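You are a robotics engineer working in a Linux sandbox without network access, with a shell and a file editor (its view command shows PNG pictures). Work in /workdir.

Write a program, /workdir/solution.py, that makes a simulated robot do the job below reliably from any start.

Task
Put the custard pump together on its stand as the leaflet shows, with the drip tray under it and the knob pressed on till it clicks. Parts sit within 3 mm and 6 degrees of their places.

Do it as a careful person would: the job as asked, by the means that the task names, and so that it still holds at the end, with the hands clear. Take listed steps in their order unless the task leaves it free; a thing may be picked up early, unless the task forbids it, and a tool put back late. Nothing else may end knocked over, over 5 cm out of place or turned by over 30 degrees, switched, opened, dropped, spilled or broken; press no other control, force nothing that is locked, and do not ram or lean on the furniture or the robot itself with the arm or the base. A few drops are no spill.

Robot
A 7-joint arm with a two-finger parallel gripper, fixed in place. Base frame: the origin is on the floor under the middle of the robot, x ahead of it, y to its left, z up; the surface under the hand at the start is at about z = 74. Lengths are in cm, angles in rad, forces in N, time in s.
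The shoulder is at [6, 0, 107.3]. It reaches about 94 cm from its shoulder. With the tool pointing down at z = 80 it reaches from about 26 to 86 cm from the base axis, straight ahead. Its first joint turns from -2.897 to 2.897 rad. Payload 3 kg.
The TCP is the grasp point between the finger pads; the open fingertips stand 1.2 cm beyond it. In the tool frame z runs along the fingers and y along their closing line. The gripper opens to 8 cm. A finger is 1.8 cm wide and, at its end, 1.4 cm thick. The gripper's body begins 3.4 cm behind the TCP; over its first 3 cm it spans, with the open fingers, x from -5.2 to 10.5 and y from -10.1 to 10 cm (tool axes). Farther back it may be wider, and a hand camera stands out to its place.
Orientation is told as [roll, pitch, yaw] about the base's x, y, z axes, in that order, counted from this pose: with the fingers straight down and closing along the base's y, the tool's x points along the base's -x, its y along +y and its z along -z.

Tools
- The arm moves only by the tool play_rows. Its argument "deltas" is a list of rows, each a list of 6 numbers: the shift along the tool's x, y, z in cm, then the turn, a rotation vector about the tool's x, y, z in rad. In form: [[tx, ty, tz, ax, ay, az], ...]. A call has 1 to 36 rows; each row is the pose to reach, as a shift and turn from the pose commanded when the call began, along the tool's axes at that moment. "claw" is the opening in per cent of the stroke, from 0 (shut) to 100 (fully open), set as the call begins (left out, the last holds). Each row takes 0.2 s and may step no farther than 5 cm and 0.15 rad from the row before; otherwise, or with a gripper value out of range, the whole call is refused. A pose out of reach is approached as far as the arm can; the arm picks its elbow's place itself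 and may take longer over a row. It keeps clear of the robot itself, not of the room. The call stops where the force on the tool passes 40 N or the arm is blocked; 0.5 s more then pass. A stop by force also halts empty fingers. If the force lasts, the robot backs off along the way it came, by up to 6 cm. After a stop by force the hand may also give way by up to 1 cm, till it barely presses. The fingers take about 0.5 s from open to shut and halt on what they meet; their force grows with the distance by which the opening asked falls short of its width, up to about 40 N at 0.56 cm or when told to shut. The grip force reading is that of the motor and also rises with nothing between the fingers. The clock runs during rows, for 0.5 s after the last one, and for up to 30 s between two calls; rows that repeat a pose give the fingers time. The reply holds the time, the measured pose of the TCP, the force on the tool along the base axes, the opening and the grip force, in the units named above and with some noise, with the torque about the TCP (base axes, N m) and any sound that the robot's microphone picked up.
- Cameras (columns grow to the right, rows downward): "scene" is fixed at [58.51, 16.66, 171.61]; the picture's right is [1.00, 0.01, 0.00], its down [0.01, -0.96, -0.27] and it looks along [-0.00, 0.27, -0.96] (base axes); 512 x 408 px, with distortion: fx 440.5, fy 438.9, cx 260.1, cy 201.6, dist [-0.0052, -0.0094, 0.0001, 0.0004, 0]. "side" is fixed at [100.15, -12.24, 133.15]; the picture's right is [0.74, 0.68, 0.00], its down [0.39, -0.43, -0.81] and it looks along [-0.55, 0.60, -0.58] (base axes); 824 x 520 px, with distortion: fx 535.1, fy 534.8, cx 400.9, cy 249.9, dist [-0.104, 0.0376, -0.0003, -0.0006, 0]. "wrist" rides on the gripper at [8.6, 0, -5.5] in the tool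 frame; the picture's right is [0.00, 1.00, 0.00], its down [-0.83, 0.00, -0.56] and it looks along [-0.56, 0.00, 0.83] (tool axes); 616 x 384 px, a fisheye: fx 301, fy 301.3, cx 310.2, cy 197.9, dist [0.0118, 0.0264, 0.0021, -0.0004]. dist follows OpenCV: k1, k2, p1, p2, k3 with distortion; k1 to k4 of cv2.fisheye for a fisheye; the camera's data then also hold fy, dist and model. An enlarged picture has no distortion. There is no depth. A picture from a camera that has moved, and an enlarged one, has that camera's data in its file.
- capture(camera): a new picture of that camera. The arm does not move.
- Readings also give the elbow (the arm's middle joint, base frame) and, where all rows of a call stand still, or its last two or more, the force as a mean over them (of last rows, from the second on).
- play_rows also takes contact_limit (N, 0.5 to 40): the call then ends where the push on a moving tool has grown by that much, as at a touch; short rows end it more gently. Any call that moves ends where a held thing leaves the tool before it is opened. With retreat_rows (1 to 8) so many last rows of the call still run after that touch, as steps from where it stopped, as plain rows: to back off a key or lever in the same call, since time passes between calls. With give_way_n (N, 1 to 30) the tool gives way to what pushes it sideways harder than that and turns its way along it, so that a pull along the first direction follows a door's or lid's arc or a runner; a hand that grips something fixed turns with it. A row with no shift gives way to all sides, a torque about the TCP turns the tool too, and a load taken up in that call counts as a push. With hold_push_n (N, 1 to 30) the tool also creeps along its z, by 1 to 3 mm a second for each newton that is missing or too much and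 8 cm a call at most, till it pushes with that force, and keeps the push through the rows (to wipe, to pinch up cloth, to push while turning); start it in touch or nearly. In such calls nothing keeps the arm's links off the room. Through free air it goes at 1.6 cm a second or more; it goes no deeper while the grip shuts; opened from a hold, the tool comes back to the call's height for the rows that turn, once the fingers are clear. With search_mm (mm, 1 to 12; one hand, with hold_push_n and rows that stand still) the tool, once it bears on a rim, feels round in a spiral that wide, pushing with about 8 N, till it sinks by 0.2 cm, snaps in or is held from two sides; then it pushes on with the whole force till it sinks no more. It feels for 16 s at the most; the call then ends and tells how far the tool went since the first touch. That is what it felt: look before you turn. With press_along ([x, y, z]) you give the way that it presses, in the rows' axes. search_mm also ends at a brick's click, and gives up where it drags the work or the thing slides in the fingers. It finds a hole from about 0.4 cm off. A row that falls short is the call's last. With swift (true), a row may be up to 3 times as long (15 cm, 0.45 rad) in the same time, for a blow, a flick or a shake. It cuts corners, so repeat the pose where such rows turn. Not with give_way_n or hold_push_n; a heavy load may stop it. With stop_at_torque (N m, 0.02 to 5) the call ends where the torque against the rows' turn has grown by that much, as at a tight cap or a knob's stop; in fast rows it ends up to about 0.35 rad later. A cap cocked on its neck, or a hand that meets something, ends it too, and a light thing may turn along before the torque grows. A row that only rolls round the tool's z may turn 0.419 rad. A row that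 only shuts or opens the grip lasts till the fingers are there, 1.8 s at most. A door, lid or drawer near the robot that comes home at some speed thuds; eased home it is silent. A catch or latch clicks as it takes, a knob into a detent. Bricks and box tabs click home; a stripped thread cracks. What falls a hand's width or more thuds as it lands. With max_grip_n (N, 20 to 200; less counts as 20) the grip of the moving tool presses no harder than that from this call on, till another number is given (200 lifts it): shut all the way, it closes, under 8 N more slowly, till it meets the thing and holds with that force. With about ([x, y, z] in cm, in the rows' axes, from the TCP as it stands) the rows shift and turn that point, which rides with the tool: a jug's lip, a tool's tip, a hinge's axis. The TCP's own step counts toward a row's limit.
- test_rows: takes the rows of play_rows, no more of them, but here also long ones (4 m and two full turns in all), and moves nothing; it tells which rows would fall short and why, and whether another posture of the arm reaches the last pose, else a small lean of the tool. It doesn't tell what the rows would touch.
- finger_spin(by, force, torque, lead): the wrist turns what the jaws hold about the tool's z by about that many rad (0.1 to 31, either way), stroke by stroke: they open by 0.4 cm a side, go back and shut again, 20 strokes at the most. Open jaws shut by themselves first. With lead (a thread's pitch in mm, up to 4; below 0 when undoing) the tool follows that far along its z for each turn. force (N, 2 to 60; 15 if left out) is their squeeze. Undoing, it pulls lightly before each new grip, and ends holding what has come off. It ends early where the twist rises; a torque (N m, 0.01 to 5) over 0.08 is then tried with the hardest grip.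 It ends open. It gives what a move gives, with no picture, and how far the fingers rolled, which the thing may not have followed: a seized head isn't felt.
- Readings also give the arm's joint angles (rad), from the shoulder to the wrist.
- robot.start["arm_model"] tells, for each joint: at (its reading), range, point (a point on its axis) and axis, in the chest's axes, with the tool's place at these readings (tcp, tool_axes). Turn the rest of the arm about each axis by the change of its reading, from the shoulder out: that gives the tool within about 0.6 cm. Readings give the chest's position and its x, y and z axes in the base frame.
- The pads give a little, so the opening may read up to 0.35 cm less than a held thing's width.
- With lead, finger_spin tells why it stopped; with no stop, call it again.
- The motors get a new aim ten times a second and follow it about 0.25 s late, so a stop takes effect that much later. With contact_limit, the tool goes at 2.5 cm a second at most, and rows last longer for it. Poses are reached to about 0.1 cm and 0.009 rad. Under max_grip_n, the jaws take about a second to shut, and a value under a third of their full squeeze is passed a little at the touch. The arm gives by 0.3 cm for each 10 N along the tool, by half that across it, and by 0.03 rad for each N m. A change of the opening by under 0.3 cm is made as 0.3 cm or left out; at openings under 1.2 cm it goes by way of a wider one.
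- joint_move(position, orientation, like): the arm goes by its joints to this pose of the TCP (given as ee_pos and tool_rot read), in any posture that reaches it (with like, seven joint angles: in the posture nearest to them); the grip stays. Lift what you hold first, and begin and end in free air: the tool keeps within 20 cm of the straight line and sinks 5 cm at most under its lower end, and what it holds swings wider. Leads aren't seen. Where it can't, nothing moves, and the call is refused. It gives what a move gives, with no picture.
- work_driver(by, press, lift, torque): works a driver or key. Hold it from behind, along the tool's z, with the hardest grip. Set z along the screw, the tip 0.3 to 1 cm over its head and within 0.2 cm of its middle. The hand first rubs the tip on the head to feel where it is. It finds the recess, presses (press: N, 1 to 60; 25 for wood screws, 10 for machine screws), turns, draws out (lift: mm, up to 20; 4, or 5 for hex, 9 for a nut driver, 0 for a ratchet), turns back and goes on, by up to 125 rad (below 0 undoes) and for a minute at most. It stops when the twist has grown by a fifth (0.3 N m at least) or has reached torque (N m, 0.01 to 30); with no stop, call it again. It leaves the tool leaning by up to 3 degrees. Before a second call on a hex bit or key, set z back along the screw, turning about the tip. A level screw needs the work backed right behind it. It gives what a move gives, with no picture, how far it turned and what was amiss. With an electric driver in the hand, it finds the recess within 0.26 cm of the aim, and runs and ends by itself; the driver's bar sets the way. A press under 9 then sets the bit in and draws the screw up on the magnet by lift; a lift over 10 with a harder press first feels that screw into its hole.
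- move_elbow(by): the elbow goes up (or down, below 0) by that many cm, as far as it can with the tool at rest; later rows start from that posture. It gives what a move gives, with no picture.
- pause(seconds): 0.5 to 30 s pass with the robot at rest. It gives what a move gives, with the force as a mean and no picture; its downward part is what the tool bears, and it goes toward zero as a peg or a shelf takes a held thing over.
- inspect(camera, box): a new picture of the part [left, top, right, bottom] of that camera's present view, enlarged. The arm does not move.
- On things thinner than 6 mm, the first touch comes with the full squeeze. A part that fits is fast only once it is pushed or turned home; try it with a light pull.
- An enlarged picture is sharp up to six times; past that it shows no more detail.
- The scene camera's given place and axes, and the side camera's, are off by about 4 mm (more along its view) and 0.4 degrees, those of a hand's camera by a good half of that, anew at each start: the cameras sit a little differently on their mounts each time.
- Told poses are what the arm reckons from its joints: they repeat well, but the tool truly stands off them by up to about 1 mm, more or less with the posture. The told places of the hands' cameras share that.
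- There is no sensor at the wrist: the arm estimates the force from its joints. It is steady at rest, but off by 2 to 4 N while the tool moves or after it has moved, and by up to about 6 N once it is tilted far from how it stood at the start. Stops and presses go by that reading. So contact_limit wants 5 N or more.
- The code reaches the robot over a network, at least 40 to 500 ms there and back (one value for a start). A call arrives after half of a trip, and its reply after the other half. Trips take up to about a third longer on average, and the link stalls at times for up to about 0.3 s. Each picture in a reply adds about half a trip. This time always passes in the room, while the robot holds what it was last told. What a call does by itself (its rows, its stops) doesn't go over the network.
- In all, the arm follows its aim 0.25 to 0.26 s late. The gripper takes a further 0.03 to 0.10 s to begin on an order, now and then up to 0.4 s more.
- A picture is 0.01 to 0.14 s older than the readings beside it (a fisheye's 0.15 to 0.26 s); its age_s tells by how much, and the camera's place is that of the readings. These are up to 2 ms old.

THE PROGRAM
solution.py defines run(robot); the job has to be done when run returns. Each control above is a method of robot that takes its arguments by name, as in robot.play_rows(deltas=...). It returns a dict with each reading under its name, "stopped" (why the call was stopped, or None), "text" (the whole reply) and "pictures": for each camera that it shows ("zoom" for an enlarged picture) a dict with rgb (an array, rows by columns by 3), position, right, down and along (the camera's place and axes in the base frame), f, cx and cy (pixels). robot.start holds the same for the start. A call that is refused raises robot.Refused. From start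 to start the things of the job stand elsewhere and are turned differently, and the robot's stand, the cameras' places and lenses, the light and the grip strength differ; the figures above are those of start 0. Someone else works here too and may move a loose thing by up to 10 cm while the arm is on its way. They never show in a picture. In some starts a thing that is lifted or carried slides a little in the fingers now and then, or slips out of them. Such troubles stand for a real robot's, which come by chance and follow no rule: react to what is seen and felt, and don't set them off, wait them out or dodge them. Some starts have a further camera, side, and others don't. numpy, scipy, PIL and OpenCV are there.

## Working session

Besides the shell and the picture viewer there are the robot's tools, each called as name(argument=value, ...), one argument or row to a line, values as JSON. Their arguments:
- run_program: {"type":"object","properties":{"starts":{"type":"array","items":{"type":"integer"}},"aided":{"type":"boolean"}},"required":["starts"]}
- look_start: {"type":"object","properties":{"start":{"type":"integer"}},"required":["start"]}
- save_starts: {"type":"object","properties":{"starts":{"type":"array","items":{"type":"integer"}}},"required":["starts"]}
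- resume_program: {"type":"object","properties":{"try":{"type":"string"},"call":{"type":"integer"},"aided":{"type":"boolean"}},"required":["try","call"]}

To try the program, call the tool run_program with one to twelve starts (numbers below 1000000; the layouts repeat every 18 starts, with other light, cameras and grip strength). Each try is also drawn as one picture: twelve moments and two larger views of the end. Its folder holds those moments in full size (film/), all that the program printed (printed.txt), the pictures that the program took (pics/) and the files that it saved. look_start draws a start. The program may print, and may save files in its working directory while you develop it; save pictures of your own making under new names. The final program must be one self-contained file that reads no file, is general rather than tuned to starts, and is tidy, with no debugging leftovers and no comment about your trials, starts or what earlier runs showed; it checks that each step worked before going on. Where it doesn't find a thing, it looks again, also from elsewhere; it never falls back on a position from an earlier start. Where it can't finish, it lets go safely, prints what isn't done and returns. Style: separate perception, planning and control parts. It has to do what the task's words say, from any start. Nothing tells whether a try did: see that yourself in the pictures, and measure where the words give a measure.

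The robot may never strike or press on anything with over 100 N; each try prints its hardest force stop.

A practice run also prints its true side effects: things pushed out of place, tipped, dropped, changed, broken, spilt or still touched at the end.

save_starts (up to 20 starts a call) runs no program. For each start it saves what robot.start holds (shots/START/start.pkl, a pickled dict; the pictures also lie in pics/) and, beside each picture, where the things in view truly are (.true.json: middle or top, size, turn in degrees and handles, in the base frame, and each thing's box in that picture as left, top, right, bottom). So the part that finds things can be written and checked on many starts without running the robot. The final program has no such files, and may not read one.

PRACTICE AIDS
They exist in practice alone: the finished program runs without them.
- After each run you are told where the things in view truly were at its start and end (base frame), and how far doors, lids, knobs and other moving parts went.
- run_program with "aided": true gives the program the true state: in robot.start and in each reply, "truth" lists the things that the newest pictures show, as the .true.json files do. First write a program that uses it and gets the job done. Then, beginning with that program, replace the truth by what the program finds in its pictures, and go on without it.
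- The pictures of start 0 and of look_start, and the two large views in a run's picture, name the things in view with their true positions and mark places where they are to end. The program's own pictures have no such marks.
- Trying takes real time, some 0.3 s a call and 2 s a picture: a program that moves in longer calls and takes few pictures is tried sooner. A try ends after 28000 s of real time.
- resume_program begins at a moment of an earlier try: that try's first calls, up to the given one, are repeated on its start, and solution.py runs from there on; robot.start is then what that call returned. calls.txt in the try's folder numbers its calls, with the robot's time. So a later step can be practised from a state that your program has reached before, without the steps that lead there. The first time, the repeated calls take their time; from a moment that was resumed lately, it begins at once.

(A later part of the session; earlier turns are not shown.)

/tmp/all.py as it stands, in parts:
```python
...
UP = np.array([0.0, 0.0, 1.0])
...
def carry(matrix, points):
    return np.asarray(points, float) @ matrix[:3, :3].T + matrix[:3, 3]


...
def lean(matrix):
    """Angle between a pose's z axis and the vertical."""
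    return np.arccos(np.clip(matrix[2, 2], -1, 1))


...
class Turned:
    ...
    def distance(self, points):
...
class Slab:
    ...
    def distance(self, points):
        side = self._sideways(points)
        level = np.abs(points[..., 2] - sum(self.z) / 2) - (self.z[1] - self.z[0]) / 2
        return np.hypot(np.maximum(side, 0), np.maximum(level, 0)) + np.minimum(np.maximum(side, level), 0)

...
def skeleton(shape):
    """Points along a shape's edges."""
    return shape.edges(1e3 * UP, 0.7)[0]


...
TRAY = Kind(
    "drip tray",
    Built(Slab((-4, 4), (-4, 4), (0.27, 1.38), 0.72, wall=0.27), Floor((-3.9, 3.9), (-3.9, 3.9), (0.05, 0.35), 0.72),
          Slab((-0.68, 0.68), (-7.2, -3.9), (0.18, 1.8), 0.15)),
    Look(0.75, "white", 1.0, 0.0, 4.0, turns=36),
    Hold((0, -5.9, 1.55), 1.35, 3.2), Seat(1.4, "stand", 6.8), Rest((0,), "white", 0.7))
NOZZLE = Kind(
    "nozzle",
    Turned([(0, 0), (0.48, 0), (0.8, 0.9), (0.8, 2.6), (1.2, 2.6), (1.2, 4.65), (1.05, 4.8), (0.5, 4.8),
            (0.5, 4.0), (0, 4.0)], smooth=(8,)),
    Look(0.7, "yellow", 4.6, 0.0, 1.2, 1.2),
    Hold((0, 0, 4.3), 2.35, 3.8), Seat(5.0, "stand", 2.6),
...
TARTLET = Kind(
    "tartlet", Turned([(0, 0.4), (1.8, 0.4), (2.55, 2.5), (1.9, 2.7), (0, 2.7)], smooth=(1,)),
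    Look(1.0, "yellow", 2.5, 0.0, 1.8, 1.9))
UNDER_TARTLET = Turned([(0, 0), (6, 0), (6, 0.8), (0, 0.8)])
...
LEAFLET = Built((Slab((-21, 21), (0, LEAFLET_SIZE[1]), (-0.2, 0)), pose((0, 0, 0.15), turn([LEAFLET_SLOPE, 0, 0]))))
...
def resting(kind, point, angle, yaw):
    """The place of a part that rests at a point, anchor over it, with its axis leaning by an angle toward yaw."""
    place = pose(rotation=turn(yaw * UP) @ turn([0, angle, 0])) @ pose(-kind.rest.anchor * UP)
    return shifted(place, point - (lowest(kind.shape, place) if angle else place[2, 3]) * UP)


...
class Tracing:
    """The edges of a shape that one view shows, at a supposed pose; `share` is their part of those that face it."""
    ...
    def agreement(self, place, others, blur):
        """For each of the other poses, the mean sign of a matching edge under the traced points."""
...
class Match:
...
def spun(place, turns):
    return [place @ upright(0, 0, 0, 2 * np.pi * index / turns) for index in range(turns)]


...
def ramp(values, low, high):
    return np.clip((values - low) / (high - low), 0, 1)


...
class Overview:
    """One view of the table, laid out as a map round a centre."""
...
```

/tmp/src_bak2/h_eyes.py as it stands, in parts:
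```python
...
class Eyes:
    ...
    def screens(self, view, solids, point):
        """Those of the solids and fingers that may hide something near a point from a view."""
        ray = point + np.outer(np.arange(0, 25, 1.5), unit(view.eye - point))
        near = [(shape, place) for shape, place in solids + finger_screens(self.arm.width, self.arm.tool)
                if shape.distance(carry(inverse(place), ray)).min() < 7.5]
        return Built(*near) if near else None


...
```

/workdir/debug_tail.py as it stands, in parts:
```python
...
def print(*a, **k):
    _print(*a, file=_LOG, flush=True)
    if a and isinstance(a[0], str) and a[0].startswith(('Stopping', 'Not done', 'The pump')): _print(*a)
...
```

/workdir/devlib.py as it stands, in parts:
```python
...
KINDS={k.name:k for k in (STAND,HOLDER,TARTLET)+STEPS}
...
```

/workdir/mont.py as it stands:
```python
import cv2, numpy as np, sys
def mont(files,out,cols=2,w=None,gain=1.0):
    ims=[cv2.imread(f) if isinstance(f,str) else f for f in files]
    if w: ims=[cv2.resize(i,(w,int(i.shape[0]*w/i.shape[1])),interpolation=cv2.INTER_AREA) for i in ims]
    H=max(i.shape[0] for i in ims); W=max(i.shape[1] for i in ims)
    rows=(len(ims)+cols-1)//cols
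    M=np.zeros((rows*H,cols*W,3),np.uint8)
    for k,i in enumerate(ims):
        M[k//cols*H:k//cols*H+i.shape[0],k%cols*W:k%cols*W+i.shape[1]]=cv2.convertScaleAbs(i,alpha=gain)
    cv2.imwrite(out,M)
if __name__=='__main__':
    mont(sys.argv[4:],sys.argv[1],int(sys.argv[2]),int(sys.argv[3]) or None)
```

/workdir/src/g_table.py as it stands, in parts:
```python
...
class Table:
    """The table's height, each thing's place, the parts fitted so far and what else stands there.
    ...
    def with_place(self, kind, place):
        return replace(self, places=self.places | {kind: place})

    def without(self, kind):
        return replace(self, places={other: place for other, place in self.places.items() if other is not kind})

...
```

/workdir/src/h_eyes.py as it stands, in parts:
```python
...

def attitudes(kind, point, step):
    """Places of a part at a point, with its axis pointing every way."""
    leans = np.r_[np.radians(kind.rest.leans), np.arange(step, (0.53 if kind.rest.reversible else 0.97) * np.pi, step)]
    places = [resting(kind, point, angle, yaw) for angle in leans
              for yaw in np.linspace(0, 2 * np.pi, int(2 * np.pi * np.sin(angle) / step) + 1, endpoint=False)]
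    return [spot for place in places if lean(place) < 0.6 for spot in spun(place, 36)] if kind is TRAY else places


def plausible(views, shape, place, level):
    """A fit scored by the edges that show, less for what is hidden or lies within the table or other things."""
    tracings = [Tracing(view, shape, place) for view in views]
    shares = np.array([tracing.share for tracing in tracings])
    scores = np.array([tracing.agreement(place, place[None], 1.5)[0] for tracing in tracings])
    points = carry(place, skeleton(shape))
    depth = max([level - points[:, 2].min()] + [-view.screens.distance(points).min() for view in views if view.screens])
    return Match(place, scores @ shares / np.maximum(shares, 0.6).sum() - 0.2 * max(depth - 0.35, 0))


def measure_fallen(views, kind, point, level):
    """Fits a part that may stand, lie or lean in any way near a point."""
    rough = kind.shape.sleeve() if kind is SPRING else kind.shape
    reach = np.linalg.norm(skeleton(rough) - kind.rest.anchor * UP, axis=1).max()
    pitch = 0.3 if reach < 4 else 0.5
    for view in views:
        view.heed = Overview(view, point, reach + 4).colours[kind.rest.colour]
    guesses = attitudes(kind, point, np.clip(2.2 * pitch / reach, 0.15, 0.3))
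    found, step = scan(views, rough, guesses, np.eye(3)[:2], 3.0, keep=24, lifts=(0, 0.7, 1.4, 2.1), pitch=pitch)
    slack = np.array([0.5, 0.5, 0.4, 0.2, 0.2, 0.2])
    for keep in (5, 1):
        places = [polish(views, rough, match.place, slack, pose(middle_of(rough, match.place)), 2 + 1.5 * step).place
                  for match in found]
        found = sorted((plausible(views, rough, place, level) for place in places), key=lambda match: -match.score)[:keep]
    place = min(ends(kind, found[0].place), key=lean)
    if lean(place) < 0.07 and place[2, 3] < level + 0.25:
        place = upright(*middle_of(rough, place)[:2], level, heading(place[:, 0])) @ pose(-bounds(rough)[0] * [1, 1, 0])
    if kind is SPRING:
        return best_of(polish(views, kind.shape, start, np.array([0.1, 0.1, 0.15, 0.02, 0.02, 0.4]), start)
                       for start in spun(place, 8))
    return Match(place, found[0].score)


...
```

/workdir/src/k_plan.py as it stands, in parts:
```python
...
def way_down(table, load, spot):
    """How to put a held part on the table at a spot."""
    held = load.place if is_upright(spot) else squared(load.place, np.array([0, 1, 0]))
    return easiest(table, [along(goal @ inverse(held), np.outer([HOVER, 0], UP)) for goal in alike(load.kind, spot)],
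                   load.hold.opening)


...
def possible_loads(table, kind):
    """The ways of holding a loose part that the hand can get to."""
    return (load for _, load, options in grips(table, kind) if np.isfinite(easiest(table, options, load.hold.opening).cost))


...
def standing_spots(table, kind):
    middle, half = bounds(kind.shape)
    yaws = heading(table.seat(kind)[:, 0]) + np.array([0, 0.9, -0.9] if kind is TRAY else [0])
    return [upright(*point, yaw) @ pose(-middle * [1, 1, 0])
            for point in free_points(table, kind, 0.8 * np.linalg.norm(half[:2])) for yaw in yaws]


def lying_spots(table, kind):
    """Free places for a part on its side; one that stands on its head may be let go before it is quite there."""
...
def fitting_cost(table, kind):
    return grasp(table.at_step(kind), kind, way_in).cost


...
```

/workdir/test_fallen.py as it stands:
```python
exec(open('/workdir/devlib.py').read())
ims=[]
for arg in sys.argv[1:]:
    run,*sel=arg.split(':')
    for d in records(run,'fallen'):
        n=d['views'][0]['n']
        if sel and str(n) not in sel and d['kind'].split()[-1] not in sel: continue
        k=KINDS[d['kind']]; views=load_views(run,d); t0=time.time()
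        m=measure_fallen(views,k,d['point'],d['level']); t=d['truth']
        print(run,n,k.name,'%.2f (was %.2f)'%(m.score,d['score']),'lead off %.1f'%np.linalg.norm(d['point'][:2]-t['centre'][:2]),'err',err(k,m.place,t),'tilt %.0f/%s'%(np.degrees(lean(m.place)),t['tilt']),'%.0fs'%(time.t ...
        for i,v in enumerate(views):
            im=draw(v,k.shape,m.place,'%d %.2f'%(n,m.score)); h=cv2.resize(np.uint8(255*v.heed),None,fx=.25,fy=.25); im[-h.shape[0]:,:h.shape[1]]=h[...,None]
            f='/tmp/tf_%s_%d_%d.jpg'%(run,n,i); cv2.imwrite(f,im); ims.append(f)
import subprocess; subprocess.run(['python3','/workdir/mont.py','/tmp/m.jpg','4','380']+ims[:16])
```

run_program(
  starts=[5,14,8,16],
  aided=true,
)

```text
start 5: the program ran to its end; ended at 1270 s after 497 calls; force stops 0; side effects: cp plunger was dropped, not set down; cp lid was dropped, not set down; cp hopper was dropped, not set down; picture: runs/022_start5/film.png
truly, at the start (base frame, cm): custard pump stand middle [63.6, 35.3, 77.8], turned -45.0 degrees; drip tray middle [62.8, 8.4, 74.9], turned 40.0 degrees; pump nozzle middle [70.2, 24.5, 76.4], turned -136.0 degrees; seal ring middle [76.5, 8.9, 74.4], turned 7.0 degrees; pump barrel middle [68.5, 13.9, 76.6], turned -47.0 degrees; plunger spring middle [54.6, 19.4, 75.3], turned -117.0 degrees; custard hopper middle [52.5, 51.3, 77.6], turned 114.0 degrees; pump plunger middle [81.0, 28.8, 80.1], turned -33.0 degrees; custard sieve middle [34.0, 43.3, 75.0], turned 7.0 degrees; hopper lid middle [43.7, 30.1, 75.3], turned -73.0 degrees; plunger knob middle [73.7, 17.0, 75.3], turned -72.0 degrees
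truly, at the end (base frame, cm): custard pump stand middle [63.6, 35.3, 77.8], turned -45.0 degrees; drip tray middle [58.6, 8.0, 74.9], turned -45.0 degrees; pump nozzle middle [64.9, -1.8, 76.4], turned 68.0 degrees; seal ring middle [70.5, 21.1, 74.4], turned 52.0 degrees; pump barrel middle [67.8, 17.2, 76.6], turned -45.0 degrees; plunger spring middle [54.8, 19.6, 75.3], turned -120.0 degrees; custard hopper middle [49.0, 52.3, 77.6], turned -33.0 degrees; pump plunger middle [80.7, 38.3, 74.9], turned 6.0 degrees; custard sieve middle [34.1, 43.3, 75.0], turned 5.0 degrees; hopper lid middle [51.5, 28.0, 75.3], turned -72.0 degrees; plunger knob middle [69.4, 24.7, 75.3], turned -44.0 degrees; custard pump leaflet middle [83.2, 51.2, 87.3], turned -36.0 degrees; pump parts holder middle [78.6, 30.2, 75.1], turned -33.0 degrees
truly, parts that move: pink tart box inner wall turns from 90 (shut) to 0 (open) degrees: -0 at the start, -0 to -0 on the way, -0 at the end; pink tart box right front ear turns from 90 (shut) to 0 (open) degrees: -0 at the start, -0 to -0 on the way, -0 at the end

start 14: the program ran to its end; ended at 1104 s after 451 calls; force stops 0; side effects: cp plunger was dropped, not set down; cp lid was dropped, not set down; cp hopper was dropped, not set down; picture: runs/022_start14/film.png
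truly, at the start (base frame, cm): custard pump stand middle [59.2, 48.0, 77.8], turned -42.0 degrees; drip tray middle [48.1, 34.5, 74.9], turned 66.0 degrees; pump nozzle middle [63.5, 32.3, 76.4], turned -13.0 degrees; seal ring middle [66.1, 11.5, 74.4], turned 79.0 degrees; pump barrel middle [71.1, 27.0, 76.6], turned -96.0 degrees; plunger spring middle [59.5, 28.8, 75.3], turned 50.0 degrees; custard hopper middle [40.8, 61.7, 77.6], turned -151.0 degrees; pump plunger middle [73.4, 37.2, 80.1], turned -34.0 degrees; custard sieve middle [26.8, 53.6, 75.0], turned 51.0 degrees; hopper lid middle [35.7, 43.4, 75.3], turned -59.0 degrees; plunger knob middle [61.3, 21.3, 75.3], turned 82.0 degrees; pump parts holder middle [71.1, 38.8, 75.1], turned -34.0 degrees
truly, at the end (base frame, cm): custard pump stand middle [59.2, 48.0, 77.8], turned -42.0 degrees; drip tray middle [48.1, 34.5, 74.9], turned 66.0 degrees; pump nozzle middle [59.3, 33.5, 75.2], turned -159.0 degrees; seal ring middle [66.1, 11.5, 74.4], turned 80.0 degrees; pump barrel middle [71.5, 26.9, 76.6], turned -96.0 degrees; plunger spring middle [57.3, 32.5, 75.3], turned 54.0 degrees; custard hopper middle [25.7, 54.5, 77.6], turned -131.0 degrees; pump plunger middle [57.4, 36.7, 74.9], turned -86.0 degrees; custard sieve middle [32.7, 52.8, 75.0], turned 53.0 degrees; hopper lid middle [34.8, 40.6, 75.3], turned -55.0 degrees; plunger knob middle [61.3, 21.4, 75.3], turned 82.0 degrees; pump parts holder middle [71.5, 38.5, 75.1], turned -34.0 degrees; custard pump leaflet middle [78.3, 61.2, 87.3], turned -50.0 degrees; tartlet middle [73.8, 5.2, 75.5], turned 135.0 degrees; tartlet middle [79.8, 11.2, 75.5], turned -175.0 degrees; narrow tray middle [82.7, 14.1, 74.4], turned -45.0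 degrees
truly, parts that move: pink tart box inner wall turns from 90 (shut) to 0 (open) degrees: -0 at the start, -0 to -0 on the way, -0 at the end

start 8: the program ran to its end; ended at 2952 s after 1006 calls; force stops 0; side effects: cp knob on the floor; cp plunger was dropped, not set down; cp barrel was dropped, not set down; cp hopper was dropped, not set down; cp lid was dropped, not set down; picture: runs/022_start8/film.png
truly, at the start (base frame, cm): custard pump stand middle [59.7, 38.1, 77.8], turned -45.0 degrees; drip tray middle [56.8, 14.1, 74.9], turned 67.0 degrees; pump nozzle middle [45.4, 30.4, 76.4], turned 136.0 degrees; seal ring middle [64.2, 26.8, 74.4], turned -94.0 degrees; pump barrel middle [74.4, 12.3, 76.6], turned -113.0 degrees; plunger spring middle [41.4, 24.8, 75.3], turned -23.0 degrees; custard hopper middle [46.1, 56.9, 77.6], turned 119.0 degrees; pump plunger middle [77.6, 31.7, 80.1], turned -49.0 degrees; custard sieve middle [29.6, 51.3, 75.0], turned 17.0 degrees; hopper lid middle [37.9, 39.5, 75.3], turned -40.0 degrees; plunger knob middle [82.6, 26.1, 75.3], turned -80.0 degrees
truly, at the end (base frame, cm): custard pump stand middle [59.7, 38.1, 77.8], turned -45.0 degrees; drip tray middle [56.7, 13.8, 74.9], turned 68.0 degrees; pump nozzle middle [38.3, 34.9, 76.4], turned -18.0 degrees; seal ring middle [48.5, 50.3, 74.4], turned 162.0 degrees; pump barrel middle [74.2, 12.7, 76.6], turned -112.0 degrees; plunger spring middle [63.5, 23.7, 75.3], turned 25.0 degrees; custard hopper middle [72.9, 22.3, 77.6], turned 176.0 degrees; pump plunger middle [78.4, 26.2, 76.3], turned 126.0 degrees; custard sieve middle [29.5, 51.2, 75.0], turned 17.0 degrees; hopper lid middle [43.6, 39.7, 75.3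], turned -54.0 degrees; plunger knob middle [93.1, -93.2, 1.9], turned -31.0 degrees
truly, parts that move: pink tart box inner wall turns from 90 (shut) to 0 (open) degrees: -0 at the start, -0 to -0 on the way, -0 at the end

start 16: the program ran to its end; ended at 1297 s after 555 calls; force stops 0; side effects: cp lid was dropped, not set down; cp hopper was dropped, not set down; cp barrel was dropped, not set down; picture: runs/022_start16/film.png
truly, at the start (base frame, cm): custard pump stand middle [55.8, 52.2, 77.8], turned -44.0 degrees; drip tray middle [49.3, 30.7, 74.9], turned 162.0 degrees; pump nozzle middle [64.8, 24.5, 76.4], turned 177.0 degrees; seal ring middle [55.5, 19.4, 74.4], turned 119.0 degrees; pump barrel middle [62.9, 17.7, 76.6], turned 133.0 degrees; plunger spring middle [67.2, 32.6, 75.3], turned 1.0 degrees; custard hopper middle [39.1, 62.1, 77.6], turned -75.0 degrees; pump plunger middle [70.6, 40.0, 80.1], turned -65.0 degrees; custard sieve middle [23.6, 57.2, 75.0], turned 132.0 degrees; hopper lid middle [30.5, 44.0, 75.3], turned -119.0 degrees; plunger knob middle [83.5, 39.3, 75.3], turned -98.0 degrees; tartlet middle [70.3, 8.8, 75.5], turned 135.0 degrees
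truly, at the end (base frame, cm): 
truly, parts that move: pink tart box right front ear turns from 90 (shut) to 0 (open) degrees: -0 at the start, -0 to -0 on the way, -0 at the end; pink tart box inner wall turns from 90 (shut) to 0 (open) degrees: -0 at the start, -0 to -0 on the way, -0 at the end
```

```bash
cd /workdir && for s in 5 14 8 16; do echo == $s $(tail -1 runs/022_start$s/log.txt); grep -a "^RESULT\|Error\|real slip" runs/022_start$s/log.txt | cut -c1-230; done
```

```text
== 5 real time 1339 cpu 456
RESULT sieve #49-64 0/0.0 > OK
RESULT plunger #79-183 94/-0.9 > NO PLAN graspable=False
RESULT drip tray #198-237 22/0.0 > 0/0.0 > OK
RESULT barrel #250-266 0/0.0 > OK
RESULT spring #279-293 0/0.0 > OK
RESULT seal ring #307-339 180/0.0 > move nozzle > 180/0.0 > OK
RESULT nozzle #351-385 90/-0.5 > 0/0.0 > OK
RESULT lid #400-415 0/0.0 > OK
RESULT knob #429-444 0/0.0 > OK
RESULT hopper #457-497 56/-4.1 > 0/0.0 > OK
== 14 real time 1241 cpu 484
RESULT lid #48-62 0/0.0 > OK
RESULT sieve #74-89 75/0.0 > NO PLAN graspable=False
RESULT hopper #102-163 49/-3.8 > 0/0.0 > OK
RESULT spring #178-196 0/0.0 > OK
RESULT nozzle #208-225 90/-0.5 > NO PLAN graspable=True
RESULT barrel #237-255 0/0.0 > OK
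RESULT seal ring #268-285 0/0.0 > OK
RESULT knob #298-313 0/0.0 > OK
RESULT plunger #328-428 94/-1.2 > NO PLAN graspable=False
RESULT drip tray #438-451 0/0.0 > OK
== 8 real time 2823 cpu 1312
RESULT hopper #52-150 56/-4.3 > 0/0.0 > OK
RESULT barrel #165-182 0/0.0 > OK
RESULT knob #195-386 90/-74.8 > move hopper > 90/-74.8 > [the knob is not as it was] > 90/-74.8 > MISSING [93.1, -93.2, 1.9]
RESULT plunger #400-552 109/-0.9 > NO PLAN graspable=False
RESULT sieve #564-640 0/0.0 > OK
RESULT seal ring #649-733 0/0.0 > OK
RESULT lid #746-825 0/0.0 > OK
RESULT drip tray skipped
RESULT nozzle #838-915 180/0.0 > NO PLAN graspable=True
RESULT spring #928-1006 0/0.0 > OK
== 16 real time 1427 cpu 529
RESULT hopper #50-112 56/-3.6 > 0/0.0 > OK
RESULT lid #127-141 0/0.0 > OK
RESULT sieve #153-167 0/0.0 > OK
RESULT nozzle #179-273 180/0.0 > 90/-0.5 > 90/-0.4 > 0/0.0 > OK
RESULT seal ring #289-304 180/0.0 > OK
RESULT barrel #316-379 90/-0.6 > 179/0.0 > OK
RESULT knob #393-428 0/0.0 > move plunger > 0/0.0 > OK
RESULT drip tray skipped
RESULT spring #442-458 0/0.0 > OK
RESULT plunger #463-555 0/0.5 > NO PLAN graspable=False
```

```bash
cd /workdir && for s in 5 14 8 16; do echo == $s; grep -a "^   fallen\|^DROPPING\|^Looking" runs/022_start$s/log.txt | cut -c1-130 | sed 's/^   fallen//' | awk '/DROPPING/{p=($2=="plunger"||$2=="hopper"||$2=="barrel"||$2=="sieve")} p'; done | head -90; ls runs/022*/table*
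```

```text
== 5
DROPPING plunger at [ 75.8  30.8 102.4] speed 1
 plunger 0.21 lead [83.3 34.3 74. ] err [-0.64  0.74  2.42] tilt 125.7/94 cpu 23
 plunger 0.12 lead [50.   1.4 74. ] err [-34.3  -36.2    3.82] tilt 145.4/94 cpu 22
 plunger 0.18 lead [38.6  9.6 74. ] err [-45.93 -27.03   4.78] tilt 153.7/94 cpu 22
 plunger 0.15 lead [43.2 13.  74. ] err [-39.4  -25.95   6.56] tilt 32.9/94 cpu 22
 plunger 0.21 lead [109.6   8.2  74. ] err [ 27.07 -26.03   5.05] tilt 29.8/94 cpu 17
 plunger 0.10 lead [54.6 -4.4 74. ] err [-28.4  -41.41   4.15] tilt 150.4/94 cpu 21
 plunger 0.04 lead [17.8 49.8 74. ] err [-59.69  11.83   3.33] tilt 71.5/94 cpu 22
 plunger 0.12 lead [39.2 19.2 74. ] err [-40.11 -13.85   5.35] tilt 141.1/94 cpu 21
 plunger 0.12 lead [43.5  8.4 74. ] err [-40.58 -28.85   3.57] tilt 147.7/94 cpu 20
 plunger 0.26 lead [109.6  14.8  74. ] err [ 26.81 -26.31   4.4 ] tilt 145.5/94 cpu 19
DROPPING barrel at [68.  17.1 92.2] speed 1
 barrel 0.39 lead [68.1 17.1 74. ] err [ 0.01  0.03 -0.02] tilt 0.0/0 cpu 15
DROPPING hopper at [56.1 47.6 96.4] speed 1
 hopper 0.12 lead [51.5 26.6 74. ] err [  3.95 -22.8    0.79] tilt 178.3/56 cpu 18
 hopper 0.39 lead [47.8 47.2 74. ] err [-0.05  0.04 -0.07] tilt 56.6/56 cpu 12
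== 14
DROPPING sieve at [ 39.   52.9 104. ] speed 2
 sieve 0.46 lead [42.7 56.6 74. ] err [-0.37  0.98 -0.39] tilt 104.8/75 cpu 10
DROPPING hopper at [38.6 59.3 98.2] speed 2
 hopper 0.14 lead [34.8 40.3 74. ] err [ -4.27 -14.08  -0.1 ] tilt 170.6/49 cpu 12
 hopper 0.16 lead [104.9  21.8  74. ] err [ 66.97 -35.01   1.18] tilt 92.7/49 cpu 10
 hopper 0.12 lead [13.1 46.  74. ] err [-26.92  -9.5   -0.02] tilt 60.9/49 cpu 11
 hopper 0.44 lead [37.1 53.8 74. ] err [ 0.02  0.02 -0.12] tilt 49.0/49 cpu 13
DROPPING barrel at [71. 27. 87.] speed 1
 barrel 0.37 lead [71. 27. 74.] err [-0.06  0.04 -0.01] tilt 0.0/0 cpu 12
DROPPING plunger at [ 65.7  42.5 102.3] speed 1
 plunger 0.09 lead [31.5 34.1 74. ] err [-25.2    2.28   3.97] tilt 137.1/94 cpu 22
 plunger 0.24 lead [62.7 36.7 74. ] err [-0.04  0.27  0.08] tilt 94.6/94 cpu 34
 plunger 0.13 lead [33.3 32.3 74. ] err [-24.6    1.2    4.01] tilt 140.5/94 cpu 24
 plunger 0.15 lead [32.9 22.8 74. ] err [-24.99 -11.13   4.15] tilt 142.3/94 cpu 21
 plunger 0.10 lead [24.6 40.  74. ] err [-26.91   0.33  -0.04] tilt 95.8/94 cpu 23
 plunger 0.24 lead [104.9  19.6  74. ] err [ 47.77 -19.53   0.02] tilt 89.2/94 cpu 18
 plunger 0.09 lead [24.4 34.9 74. ] err [-27.35   0.27   4.71] tilt 139.7/94 cpu 22
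 plunger 0.08 lead [13.1 49.  74. ] err [-37.83   9.32   2.52] tilt 116.1/94 cpu 22
 plunger 0.09 lead [13.1 53.6 74. ] err [-39.08  11.74   1.06] tilt 90.5/94 cpu 23
 plunger 0.11 lead [32.7 37.2 74. ] err [-21.62   2.29   5.77] tilt 28.3/94 cpu 23
Looking again (before drop): the fingers did not get down to the drip tray
 drip tray 0.51 lead [46.6 35.1 74. ] err [ 0.02 -0.01 -0.01] tilt 0.0/0 yaw 0.5 cpu 35
== 8
DROPPING hopper at [56.  43.7 98.3] speed 1
 hopper 0.16 lead [38.2 37.6 74. ] err [-22.56 -11.47   0.22] tilt 171.1/56 cpu 11
 hopper 0.21 lead [105.5  11.   74. ] err [ 45.73 -40.54   3.02] tilt 116.9/56 cpu 9
 hopper 0.12 lead [13.7 54.4 74. ] err [-48.49   3.35   4.23] tilt 103.6/56 cpu 11
 hopper 0.09 lead [13.7 72.2 74. ] err [-48.29  24.19  -0.05] tilt 54.4/56 cpu 11
 hopper 0.19 lead [105.5  13.2  74. ] err [ 45.11 -39.14   2.34] tilt 114.9/56 cpu 10
 hopper 0.15 lead [20.1 68.4 74. ] err [-39.92  16.33   0.9 ] tilt 43.4/56 cpu 11
 hopper 0.07 lead [13.7 49.6 74. ] err [-45.38   0.83   0.45] tilt 58.2/56 cpu 12
 hopper 0.45 lead [58.3 50.  74. ] err [-0.   -0.11 -0.12] tilt 55.9/56 cpu 17
DROPPING barrel at [74.3 12.2 92.2] speed 1
 barrel 0.40 lead [74.2 12.6 74. ] err [-0.06 -0.06 -0.02] tilt 0.0/0 cpu 13
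DROPPING plunger at [77.5 31.7 98.7] speed 2
 plunger 0.18 lead [37.8 17.  74. ] err [-41.35  -8.67   5.1 ] tilt 34.7/109 cpu 23
 plunger 0.25 lead [105.5  14.   74. ] err [ 25.35 -10.88   2.95] tilt 147.6/109 cpu 17
 plunger 0.16 lead [35.7 18.  74. ] err [-43.99  -7.8    2.76] tilt 155.6/109 cpu 22
 plunger 0.07 lead [33.7 16.6 74. ] err [-50.12 -13.43   2.49] tilt 112.8/109 cpu 23
 knob 0.11 lead [71.1 16.6 74. ] err [-19.41 106.12  73.84] tilt 54.8/90 cpu 13
 knob 0.05 lead [76.9 17.8 74. ] err [-17.36 107.76  74.27] tilt 15.9/90 cpu 11
 plunger 0.09 lead [14.7 51.6 74. ] err [-59.71  28.24   3.47] tilt 144.4/109 cpu 22
 plunger 0.10 lead [13.9 57.8 74. ] err [-63.16  26.67   2.51] tilt 121.5/109 cpu 22
 knob 0.14 lead [95.5 27.2 74. ] err [ -0.05 118.87  74.82] tilt 87.9/90 cpu 13
 knob 0.10 lead [68.5 23.4 74. ] err [-22.29 115.35  76.43] tilt 35.9/90 cpu 17
 plunger 0.12 lead [80.8 30.4 74. ] err [-0.09 -0.03 -0.07] tilt 110.2/109 cpu 24
 plunger 0.09 lead [16.9 50.8 74. ] err [-58.26  27.64   2.32] tilt 147.7/109 cpu 21
 knob 0.08 lead [70.3 26.2 74. ] err [-20.97 119.11  76.14] tilt 28.9/90 cpu 19
 plunger 0.11 lead [42.7 10.9 74. ] err [-39.2  -13.63   2.14] tilt 147.1/109 cpu 20
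 plunger 0.20 lead [105.5  12.   74. ] err [ 25.24 -10.53   4.11] tilt 21.3/109 cpu 16
 knob 0.05 lead [21.9 68.8 74. ] err [-68.58 164.77  74.07] tilt 114.7/90 cpu 9
 knob 0.07 lead [13.7 63.2 74. ] err [-76.39 158.62  76.13] tilt 53.9/90 cpu 9
DROPPING sieve at [ 29.7  51.2 100.6] speed 2
 sieve 0.47 lead [29.5 51.1 74. ] err [-0.02 -0.08  0.03] tilt 0.0/0 cpu 8
 knob 0.11 lead [71.1 16.6 74. ] err [-19.38 106.15  73.87] tilt 53.6/90 cpu 13
 knob 0.03 lead [76.9 17.8 74. ] err [-17.43 107.68  74.49] tilt 69.8/90 cpu 10
 knob 0.13 lead [95.7 27.4 74. ] err [ -0.21 118.73  74.88] tilt 87.9/90 cpu 13
 knob 0.09 lead [68.3 23.2 74. ] err [-24.   117.34  75.55] tilt 135.6/90 cpu 16
 knob 0.09 lead [69.1 25.4 74. ] err [-21.88 116.13  76.29] tilt 32.0/90 cpu 15
 knob 0.06 lead [21.9 68.6 74. ] err [-68.64 164.59  74.11] tilt 115.5/90 cpu 10
 knob 0.07 lead [13.7 63.2 74. ] err [-76.33 158.56  76.18] tilt 53.5/90 cpu 9
Looking again (before drop): the seal ring is not in the fingers as it should be
 seal ring 0.50 lead [48.6 50.2 74. ] err [ 0.01 -0.16 -0.02] tilt 0.0/0 cpu 7
 knob 0.10 lead [71.1 16.6 74. ] err [-19.37 106.16  73.81] tilt 59.3/90 cpu 13
 knob 0.06 lead [76.9 17.8 74. ] err [-16.98 113.62  74.93] tilt 54.0/90 cpu 14
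 knob 0.11 lead [95.5 27.2 74. ] err [ -1.1  118.01  75.78] tilt 88.0/90 cpu 16
 knob 0.14 lead [68.3 22.4 74. ] err [-23.4  112.89  75.68] tilt 49.5/90 cpu 16
 knob 0.14 lead [69.9 26.  74. ] err [-21.68 116.42  76.03] tilt 38.4/90 cpu 19
 knob 0.07 lead [21.7 68.8 74. ] err [-68.42 164.61  74.51] tilt 56.2/90 cpu 11
 knob 0.07 lead [13.7 63.2 74. ] err [-76.46 158.64  76.15] tilt 52.7/90 cpu 11
== 16
DROPPING hopper at [49.2 55.5 98.2] speed 1
runs/022_start14/table_089_sieve.pkl
runs/022_start14/table_146_hopper.pkl
runs/022_start14/table_225_nozzle.pkl
runs/022_start14/table_428_plunger.pkl
runs/022_start16/table_088_hopper.pkl
runs/022_start16/table_194_nozzle.pkl
runs/022_start16/table_224_nozzle.pkl
runs/022_start16/table_256_nozzle.pkl
runs/022_start16/table_361_barrel.pkl
runs/022_start16/table_412_knob.pkl
runs/022_start16/table_555_plunger.pkl
runs/022_start5/table_183_plunger.pkl
runs/022_start5/table_216_tray.pkl
runs/022_start5/table_324_ring.pkl
runs/022_start5/table_367_nozzle.pkl
runs/022_start5/table_480_hopper.pkl
runs/022_start8/table_133_hopper.pkl
runs/022_start8/table_277_knob.pkl
runs/022_start8/table_294_knob.pkl
runs/022_start8/table_552_plunger.pkl
runs/022_start8/table_915_nozzle.pkl
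```

```bash
cd /workdir && grep -a "strays plunger\|strays hopper" runs/022_start*/log.txt | sed 's/runs.022_//; s/.log.txt//' | cut -c1-140 | awk '!s[$1 $3]++ || c[$1 $3]++<2'; a=($(ls runs/022_start5/fit_*fallen_plunger*)); b=($(ls runs/022_start14/fit_*fallen_plunger*)); c=($(ls runs/022_start8/fit_*fallen_plunger*)); python3 mont.py /tmp/m.jpg 4 400 ${a[0]} ${a[1]} ${b[2]} ${b[3]} ${c[12]} ${c[13]} runs/022_start14/fit_*fallen_sieve* ${a[18]} ${a[19]} runs/022_start14/fit_*fallen_nozzle*
```

```text
start14:   strays hopper 0.49@[37. 54.] 0.41@[35. 39.] 0.34@[21. 18.] true ([38.7, 55.0, 78.1], 49)
start14:   strays hopper 0.56@[105.  22.] 0.49@[13. 46.] 0.49@[57.  2.] true ([38.7, 55.0, 78.1], 49)
start14:   strays hopper 0.49@[37. 54.] 0.46@[34. 23.] 0.39@[19. 22.] true ([38.7, 55.0, 78.1], 49)
start14:   strays plunger 0.75@[33. 37.] 0.28@[62. 37.] 0.19@[36. 43.] true ([57.4, 36.5, 74.9], 94)
start14:   strays plunger 0.74@[105.  19.] 0.72@[34. 37.] 0.42@[64. 37.] true ([57.4, 36.5, 74.9], 94)
start14:   strays plunger 0.82@[33. 23.] 0.73@[33. 37.] 0.29@[62. 37.] true ([57.4, 36.5, 74.9], 94)
start16:   strays hopper 0.46@[23. 24.] 0.43@[46. 57.] 0.16@[10.  6.] true ([46.4, 58.5, 77.8], 56)
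start16:   strays hopper 0.64@[58.  6.] 0.56@[44. 56.] 0.46@[28. 79.] true ([46.4, 58.5, 77.8], 56)
start16:   strays hopper 0.62@[28. 31.] 0.47@[37.  7.] 0.47@[17.  6.] true ([46.4, 58.5, 77.8], 56)
start16:   strays plunger 0.50@[42. 41.] 0.23@[55. 17.] 0.17@[13.  9.] true ([70.8, 40.1, 80.1], 0)
start16:   strays plunger 0.78@[101.  23.] 0.33@[10. 90.] 0.30@[46. 66.] true ([70.8, 40.1, 80.1], 0)
start16:   strays plunger 0.76@[34. 11.] 0.38@[10. 25.] 0.30@[55. 17.] true ([70.8, 40.1, 80.1], 0)
start5:   strays plunger 0.61@[83. 35.] 0.13@[80. 40.] 0.13@[18. 31.] true ([80.7, 38.3, 74.9], 94)
start5:   strays plunger 0.67@[50.  1.] 0.64@[55. -4.] 0.54@[83. 35.] true ([80.7, 38.3, 74.9], 94)
start5:   strays plunger 0.73@[39. 10.] 0.70@[43. 13.] 0.60@[83. 35.] true ([80.7, 38.3, 74.9], 94)
start5:   strays hopper 0.57@[24. 10.] 0.44@[46. 49.] 0.33@[52. 28.] true ([47.5, 50.8, 77.9], 56)
start5:   strays hopper 0.69@[48. 47.] 0.65@[52. -3.] 0.51@[110.   8.] true ([47.5, 50.8, 77.9], 56)
start8:   strays hopper 0.35@[62. 49.] 0.29@[23. 12.] 0.23@[14.  5.] true ([60.1, 50.4, 77.9], 56)
start8:   strays hopper 0.79@[105.  11.] 0.72@[14. 14.] 0.55@[14.  4.] true ([60.1, 50.4, 77.9], 56)
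start8:   strays hopper 0.97@[14. 54.] 0.37@[62. 49.] 0.36@[14. 17.] true ([60.1, 50.4, 77.9], 56)
start8:   strays plunger 0.32@[77. 24.] 0.23@[79. 31.] 0.18@[83. 84.] true ([78.4, 26.2, 76.3], 109)
start8:   strays plunger 0.82@[21. -8.] 0.57@[105.  14.] 0.35@[90. 26.] true ([78.4, 26.2, 76.3], 109)
start8:   strays plunger 0.84@[34. 17.] 0.56@[15. 52.] 0.54@[14. 58.] true ([78.4, 26.2, 76.3], 109)
```

View /tmp/m.jpg

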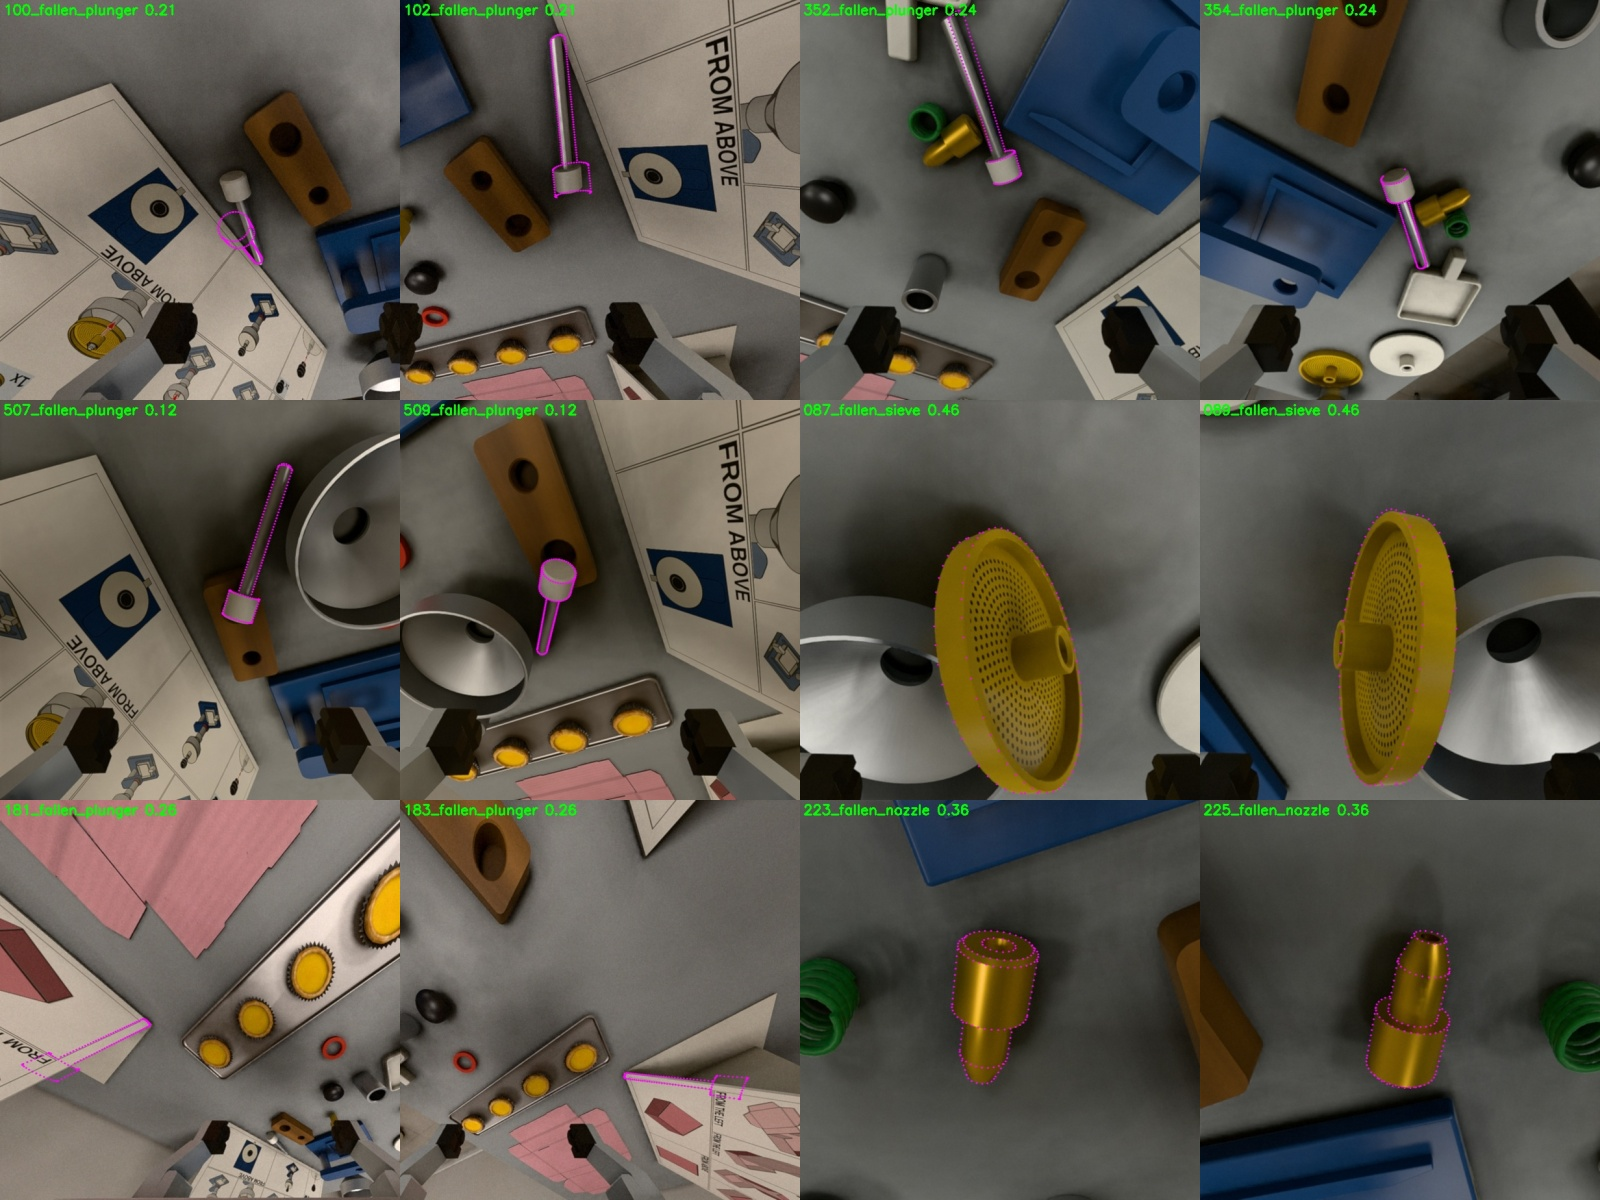

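```bash
cd /workdir && python3 - <<'EOF'
def sub(path, old, new, count=1):
    s=open(path).read()
    assert old in s, (path, old)
    open(path,'w').write(s.replace(old,new,count))
s=open('src/h_eyes.py').read()
a=s.index('def attitudes('); b=s.index('def measure_fallen(')
s=s[:a]+'''def attitudes(kind, point, step):
    """Places of a part at a point, with its axis pointing every way; more finely for the ways it rests by itself."""
    leans = [(angle, step) for angle in np.arange(step, (0.53 if kind.rest.reversible else 0.97) * np.pi, step)]
    places = [resting(kind, point, angle, yaw) for angle, apart in leans + [(np.radians(own), step / 2) for own in kind.rest.leans]
              for yaw in np.linspace(0, 2 * np.pi, int(2 * np.pi * np.sin(angle) / apart) + 1, endpoint=False)]
    return [spot for place in places if lean(place) < 0.6 for spot in spun(place, 36)] if kind is TRAY else places


def plausible(views, kind, shape, place, level):
    """A fit scored by the edges that show; less where it is hidden, lies within other things or is not held up."""
    tracings = [Tracing(view, shape, place) for view in views]
    shares = np.array([tracing.share for tracing in tracings])
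    scores = np.array([tracing.agreement(place, place[None], 1.5)[0] for tracing in tracings])
    points = carry(place, skeleton(shape))
    room = np.min([points[:, 2] - level] + [view.screens.distance(points) for view in views if view.screens], axis=0)
    feet = np.float32(points[room < 0.45, :2])
    weight = carry(place, kind.rest.anchor * UP)[:2].tolist()
    overhang = -cv2.pointPolygonTest(cv2.convexHull(feet), weight, True) if len(feet) else np.inf
    return Match(place, scores @ shares / np.maximum(shares, 0.6).sum() - 0.2 * max(-room.min() - 0.35, 0)
                 - 0.08 * ramp(overhang, 0.5, 1.5))


'''+s[b:]
s=s.replace("plausible(views, rough, place, level)","plausible(views, kind, rough, place, level)")
s=s.replace('''        view.heed = Overview(view, point, reach + 4).colours[kind.rest.colour]
''','''        view.heed = Overview(view, point, reach + 4).colours[kind.rest.colour.replace("white", "steel")]
''')
open('src/h_eyes.py','w').write(s)
EOF
python3 test_fallen.py 022_start5:100:181 022_start14:352 022_start8:507 022_start16:$(grep -a -B1 "fallen plunger" runs/022_start16/log.txt | grep -a -o "#[0-9]*" | head -1 | tr -d '#' | awk '{print $1-2":"$1-3":"$1-4}') & 
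cat > /tmp/t5.py <<'EOF'
exec(open('/workdir/devlib.py').read())
def load_table(f):
    places,others,ground,level=pickle.load(open(f,'rb'))
    return Table(level,{KINDS[k]:p for k,p in places.items()},[],list(zip([LEAFLET]+[TARTLET.shape,UNDER_TARTLET]*9,others)),ground)
for f in ('runs/022_start14/table_225_nozzle.pkl','runs/022_start8/table_915_nozzle.pkl'):
    t=load_table(f); k=NOZZLE; loads=list(possible_loads(t,k)); rest=t.without(k)
    print(f,t.places[k][:3,3],t.places[k][:3,2],len(loads),sorted({round(np.degrees(lean(l.place))) for l in loads}))
    for spot in standing_spots(t,k)[:3]+lying_spots(t,k)[:16]:
        print(spot[:3,3].round(),spot[:3,2].round(1),'%.1f %.1f'%(min(way_down(rest,l,spot).cost for l in loads),fitting_cost(t.with_place(k,spot),k)))
EOF
python3 /tmp/t5.py; wait
```

```text
runs/022_start14/table_225_nozzle.pkl [63.21 32.88 75.17] [-0.39  0.92  0.  ] 10 [90, 100, 108, 116]
[52. 22. 74.] [0. 0. 1.] inf 3.4
[66. 32. 74.] [0. 0. 1.] inf 3.4
[64. 28. 74.] [0. 0. 1.] inf 3.4
[50. 64. 75.] [1. 0. 0.] inf inf
[50. 63. 75.] [0.7 0.7 0. ] inf inf
[52. 62. 75.] [0. 1. 0.] inf inf
[54. 63. 75.] [-0.7  0.7  0. ] inf inf
[54. 64. 75.] [-1.  0.  0.] 4.2 inf
[54. 66. 75.] [-0.7 -0.7  0. ] 2.8 inf
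[52. 67. 75.] [-0. -1.  0.] inf inf
[50. 66. 75.] [ 0.7 -0.7  0. ] inf inf
[80. 32. 75.] [1. 0. 0.] inf inf
[80. 31. 75.] [0.7 0.7 0. ] inf inf
[82. 30. 75.] [0. 1. 0.] inf inf
[84. 31. 75.] [-0.7  0.7  0. ] inf inf
[84. 32. 75.] [-1.  0.  0.] 3.8 inf
[84. 34. 75.] [-0.7 -0.7  0. ] inf inf
[82. 35. 75.] [-0. -1.  0.] inf inf
[80. 34. 75.] [ 0.7 -0.7  0. ] inf inf
runs/022_start8/table_915_nozzle.pkl [38.26 34.85 78.8 ] [ 0. -0. -1.] 93 [0, 10, 18, 26, 34, 42, 48]
[49. 28. 74.] [0. 0. 1.] inf 3.4
[41. 56. 74.] [0. 0. 1.] inf 3.4
[33. 40. 74.] [0. 0. 1.] inf 3.4
022_start5 100 plunger 0.38 (was 0.21) lead off 4.8 err [ 0.09  0.13 -0.02] tilt 94/94 24s
022_start5 181 plunger 0.19 (was 0.26) lead off 37.3 err [ 31.98 -24.14   0.2 ] tilt 92/94 20s
022_start14 352 plunger 0.43 (was 0.24) lead off 5.3 err [-0.01  0.02  0.07] tilt 95/94 37s
022_start8 507 plunger 0.41 (was 0.12) lead off 4.8 err [-0.09 -0.03 -0.07] tilt 110/109 26s
022_start16 474 plunger 0.08 (was 0.12) lead off 28.3 err [-28.77   0.71  -0.83] tilt 153/0 26s
```

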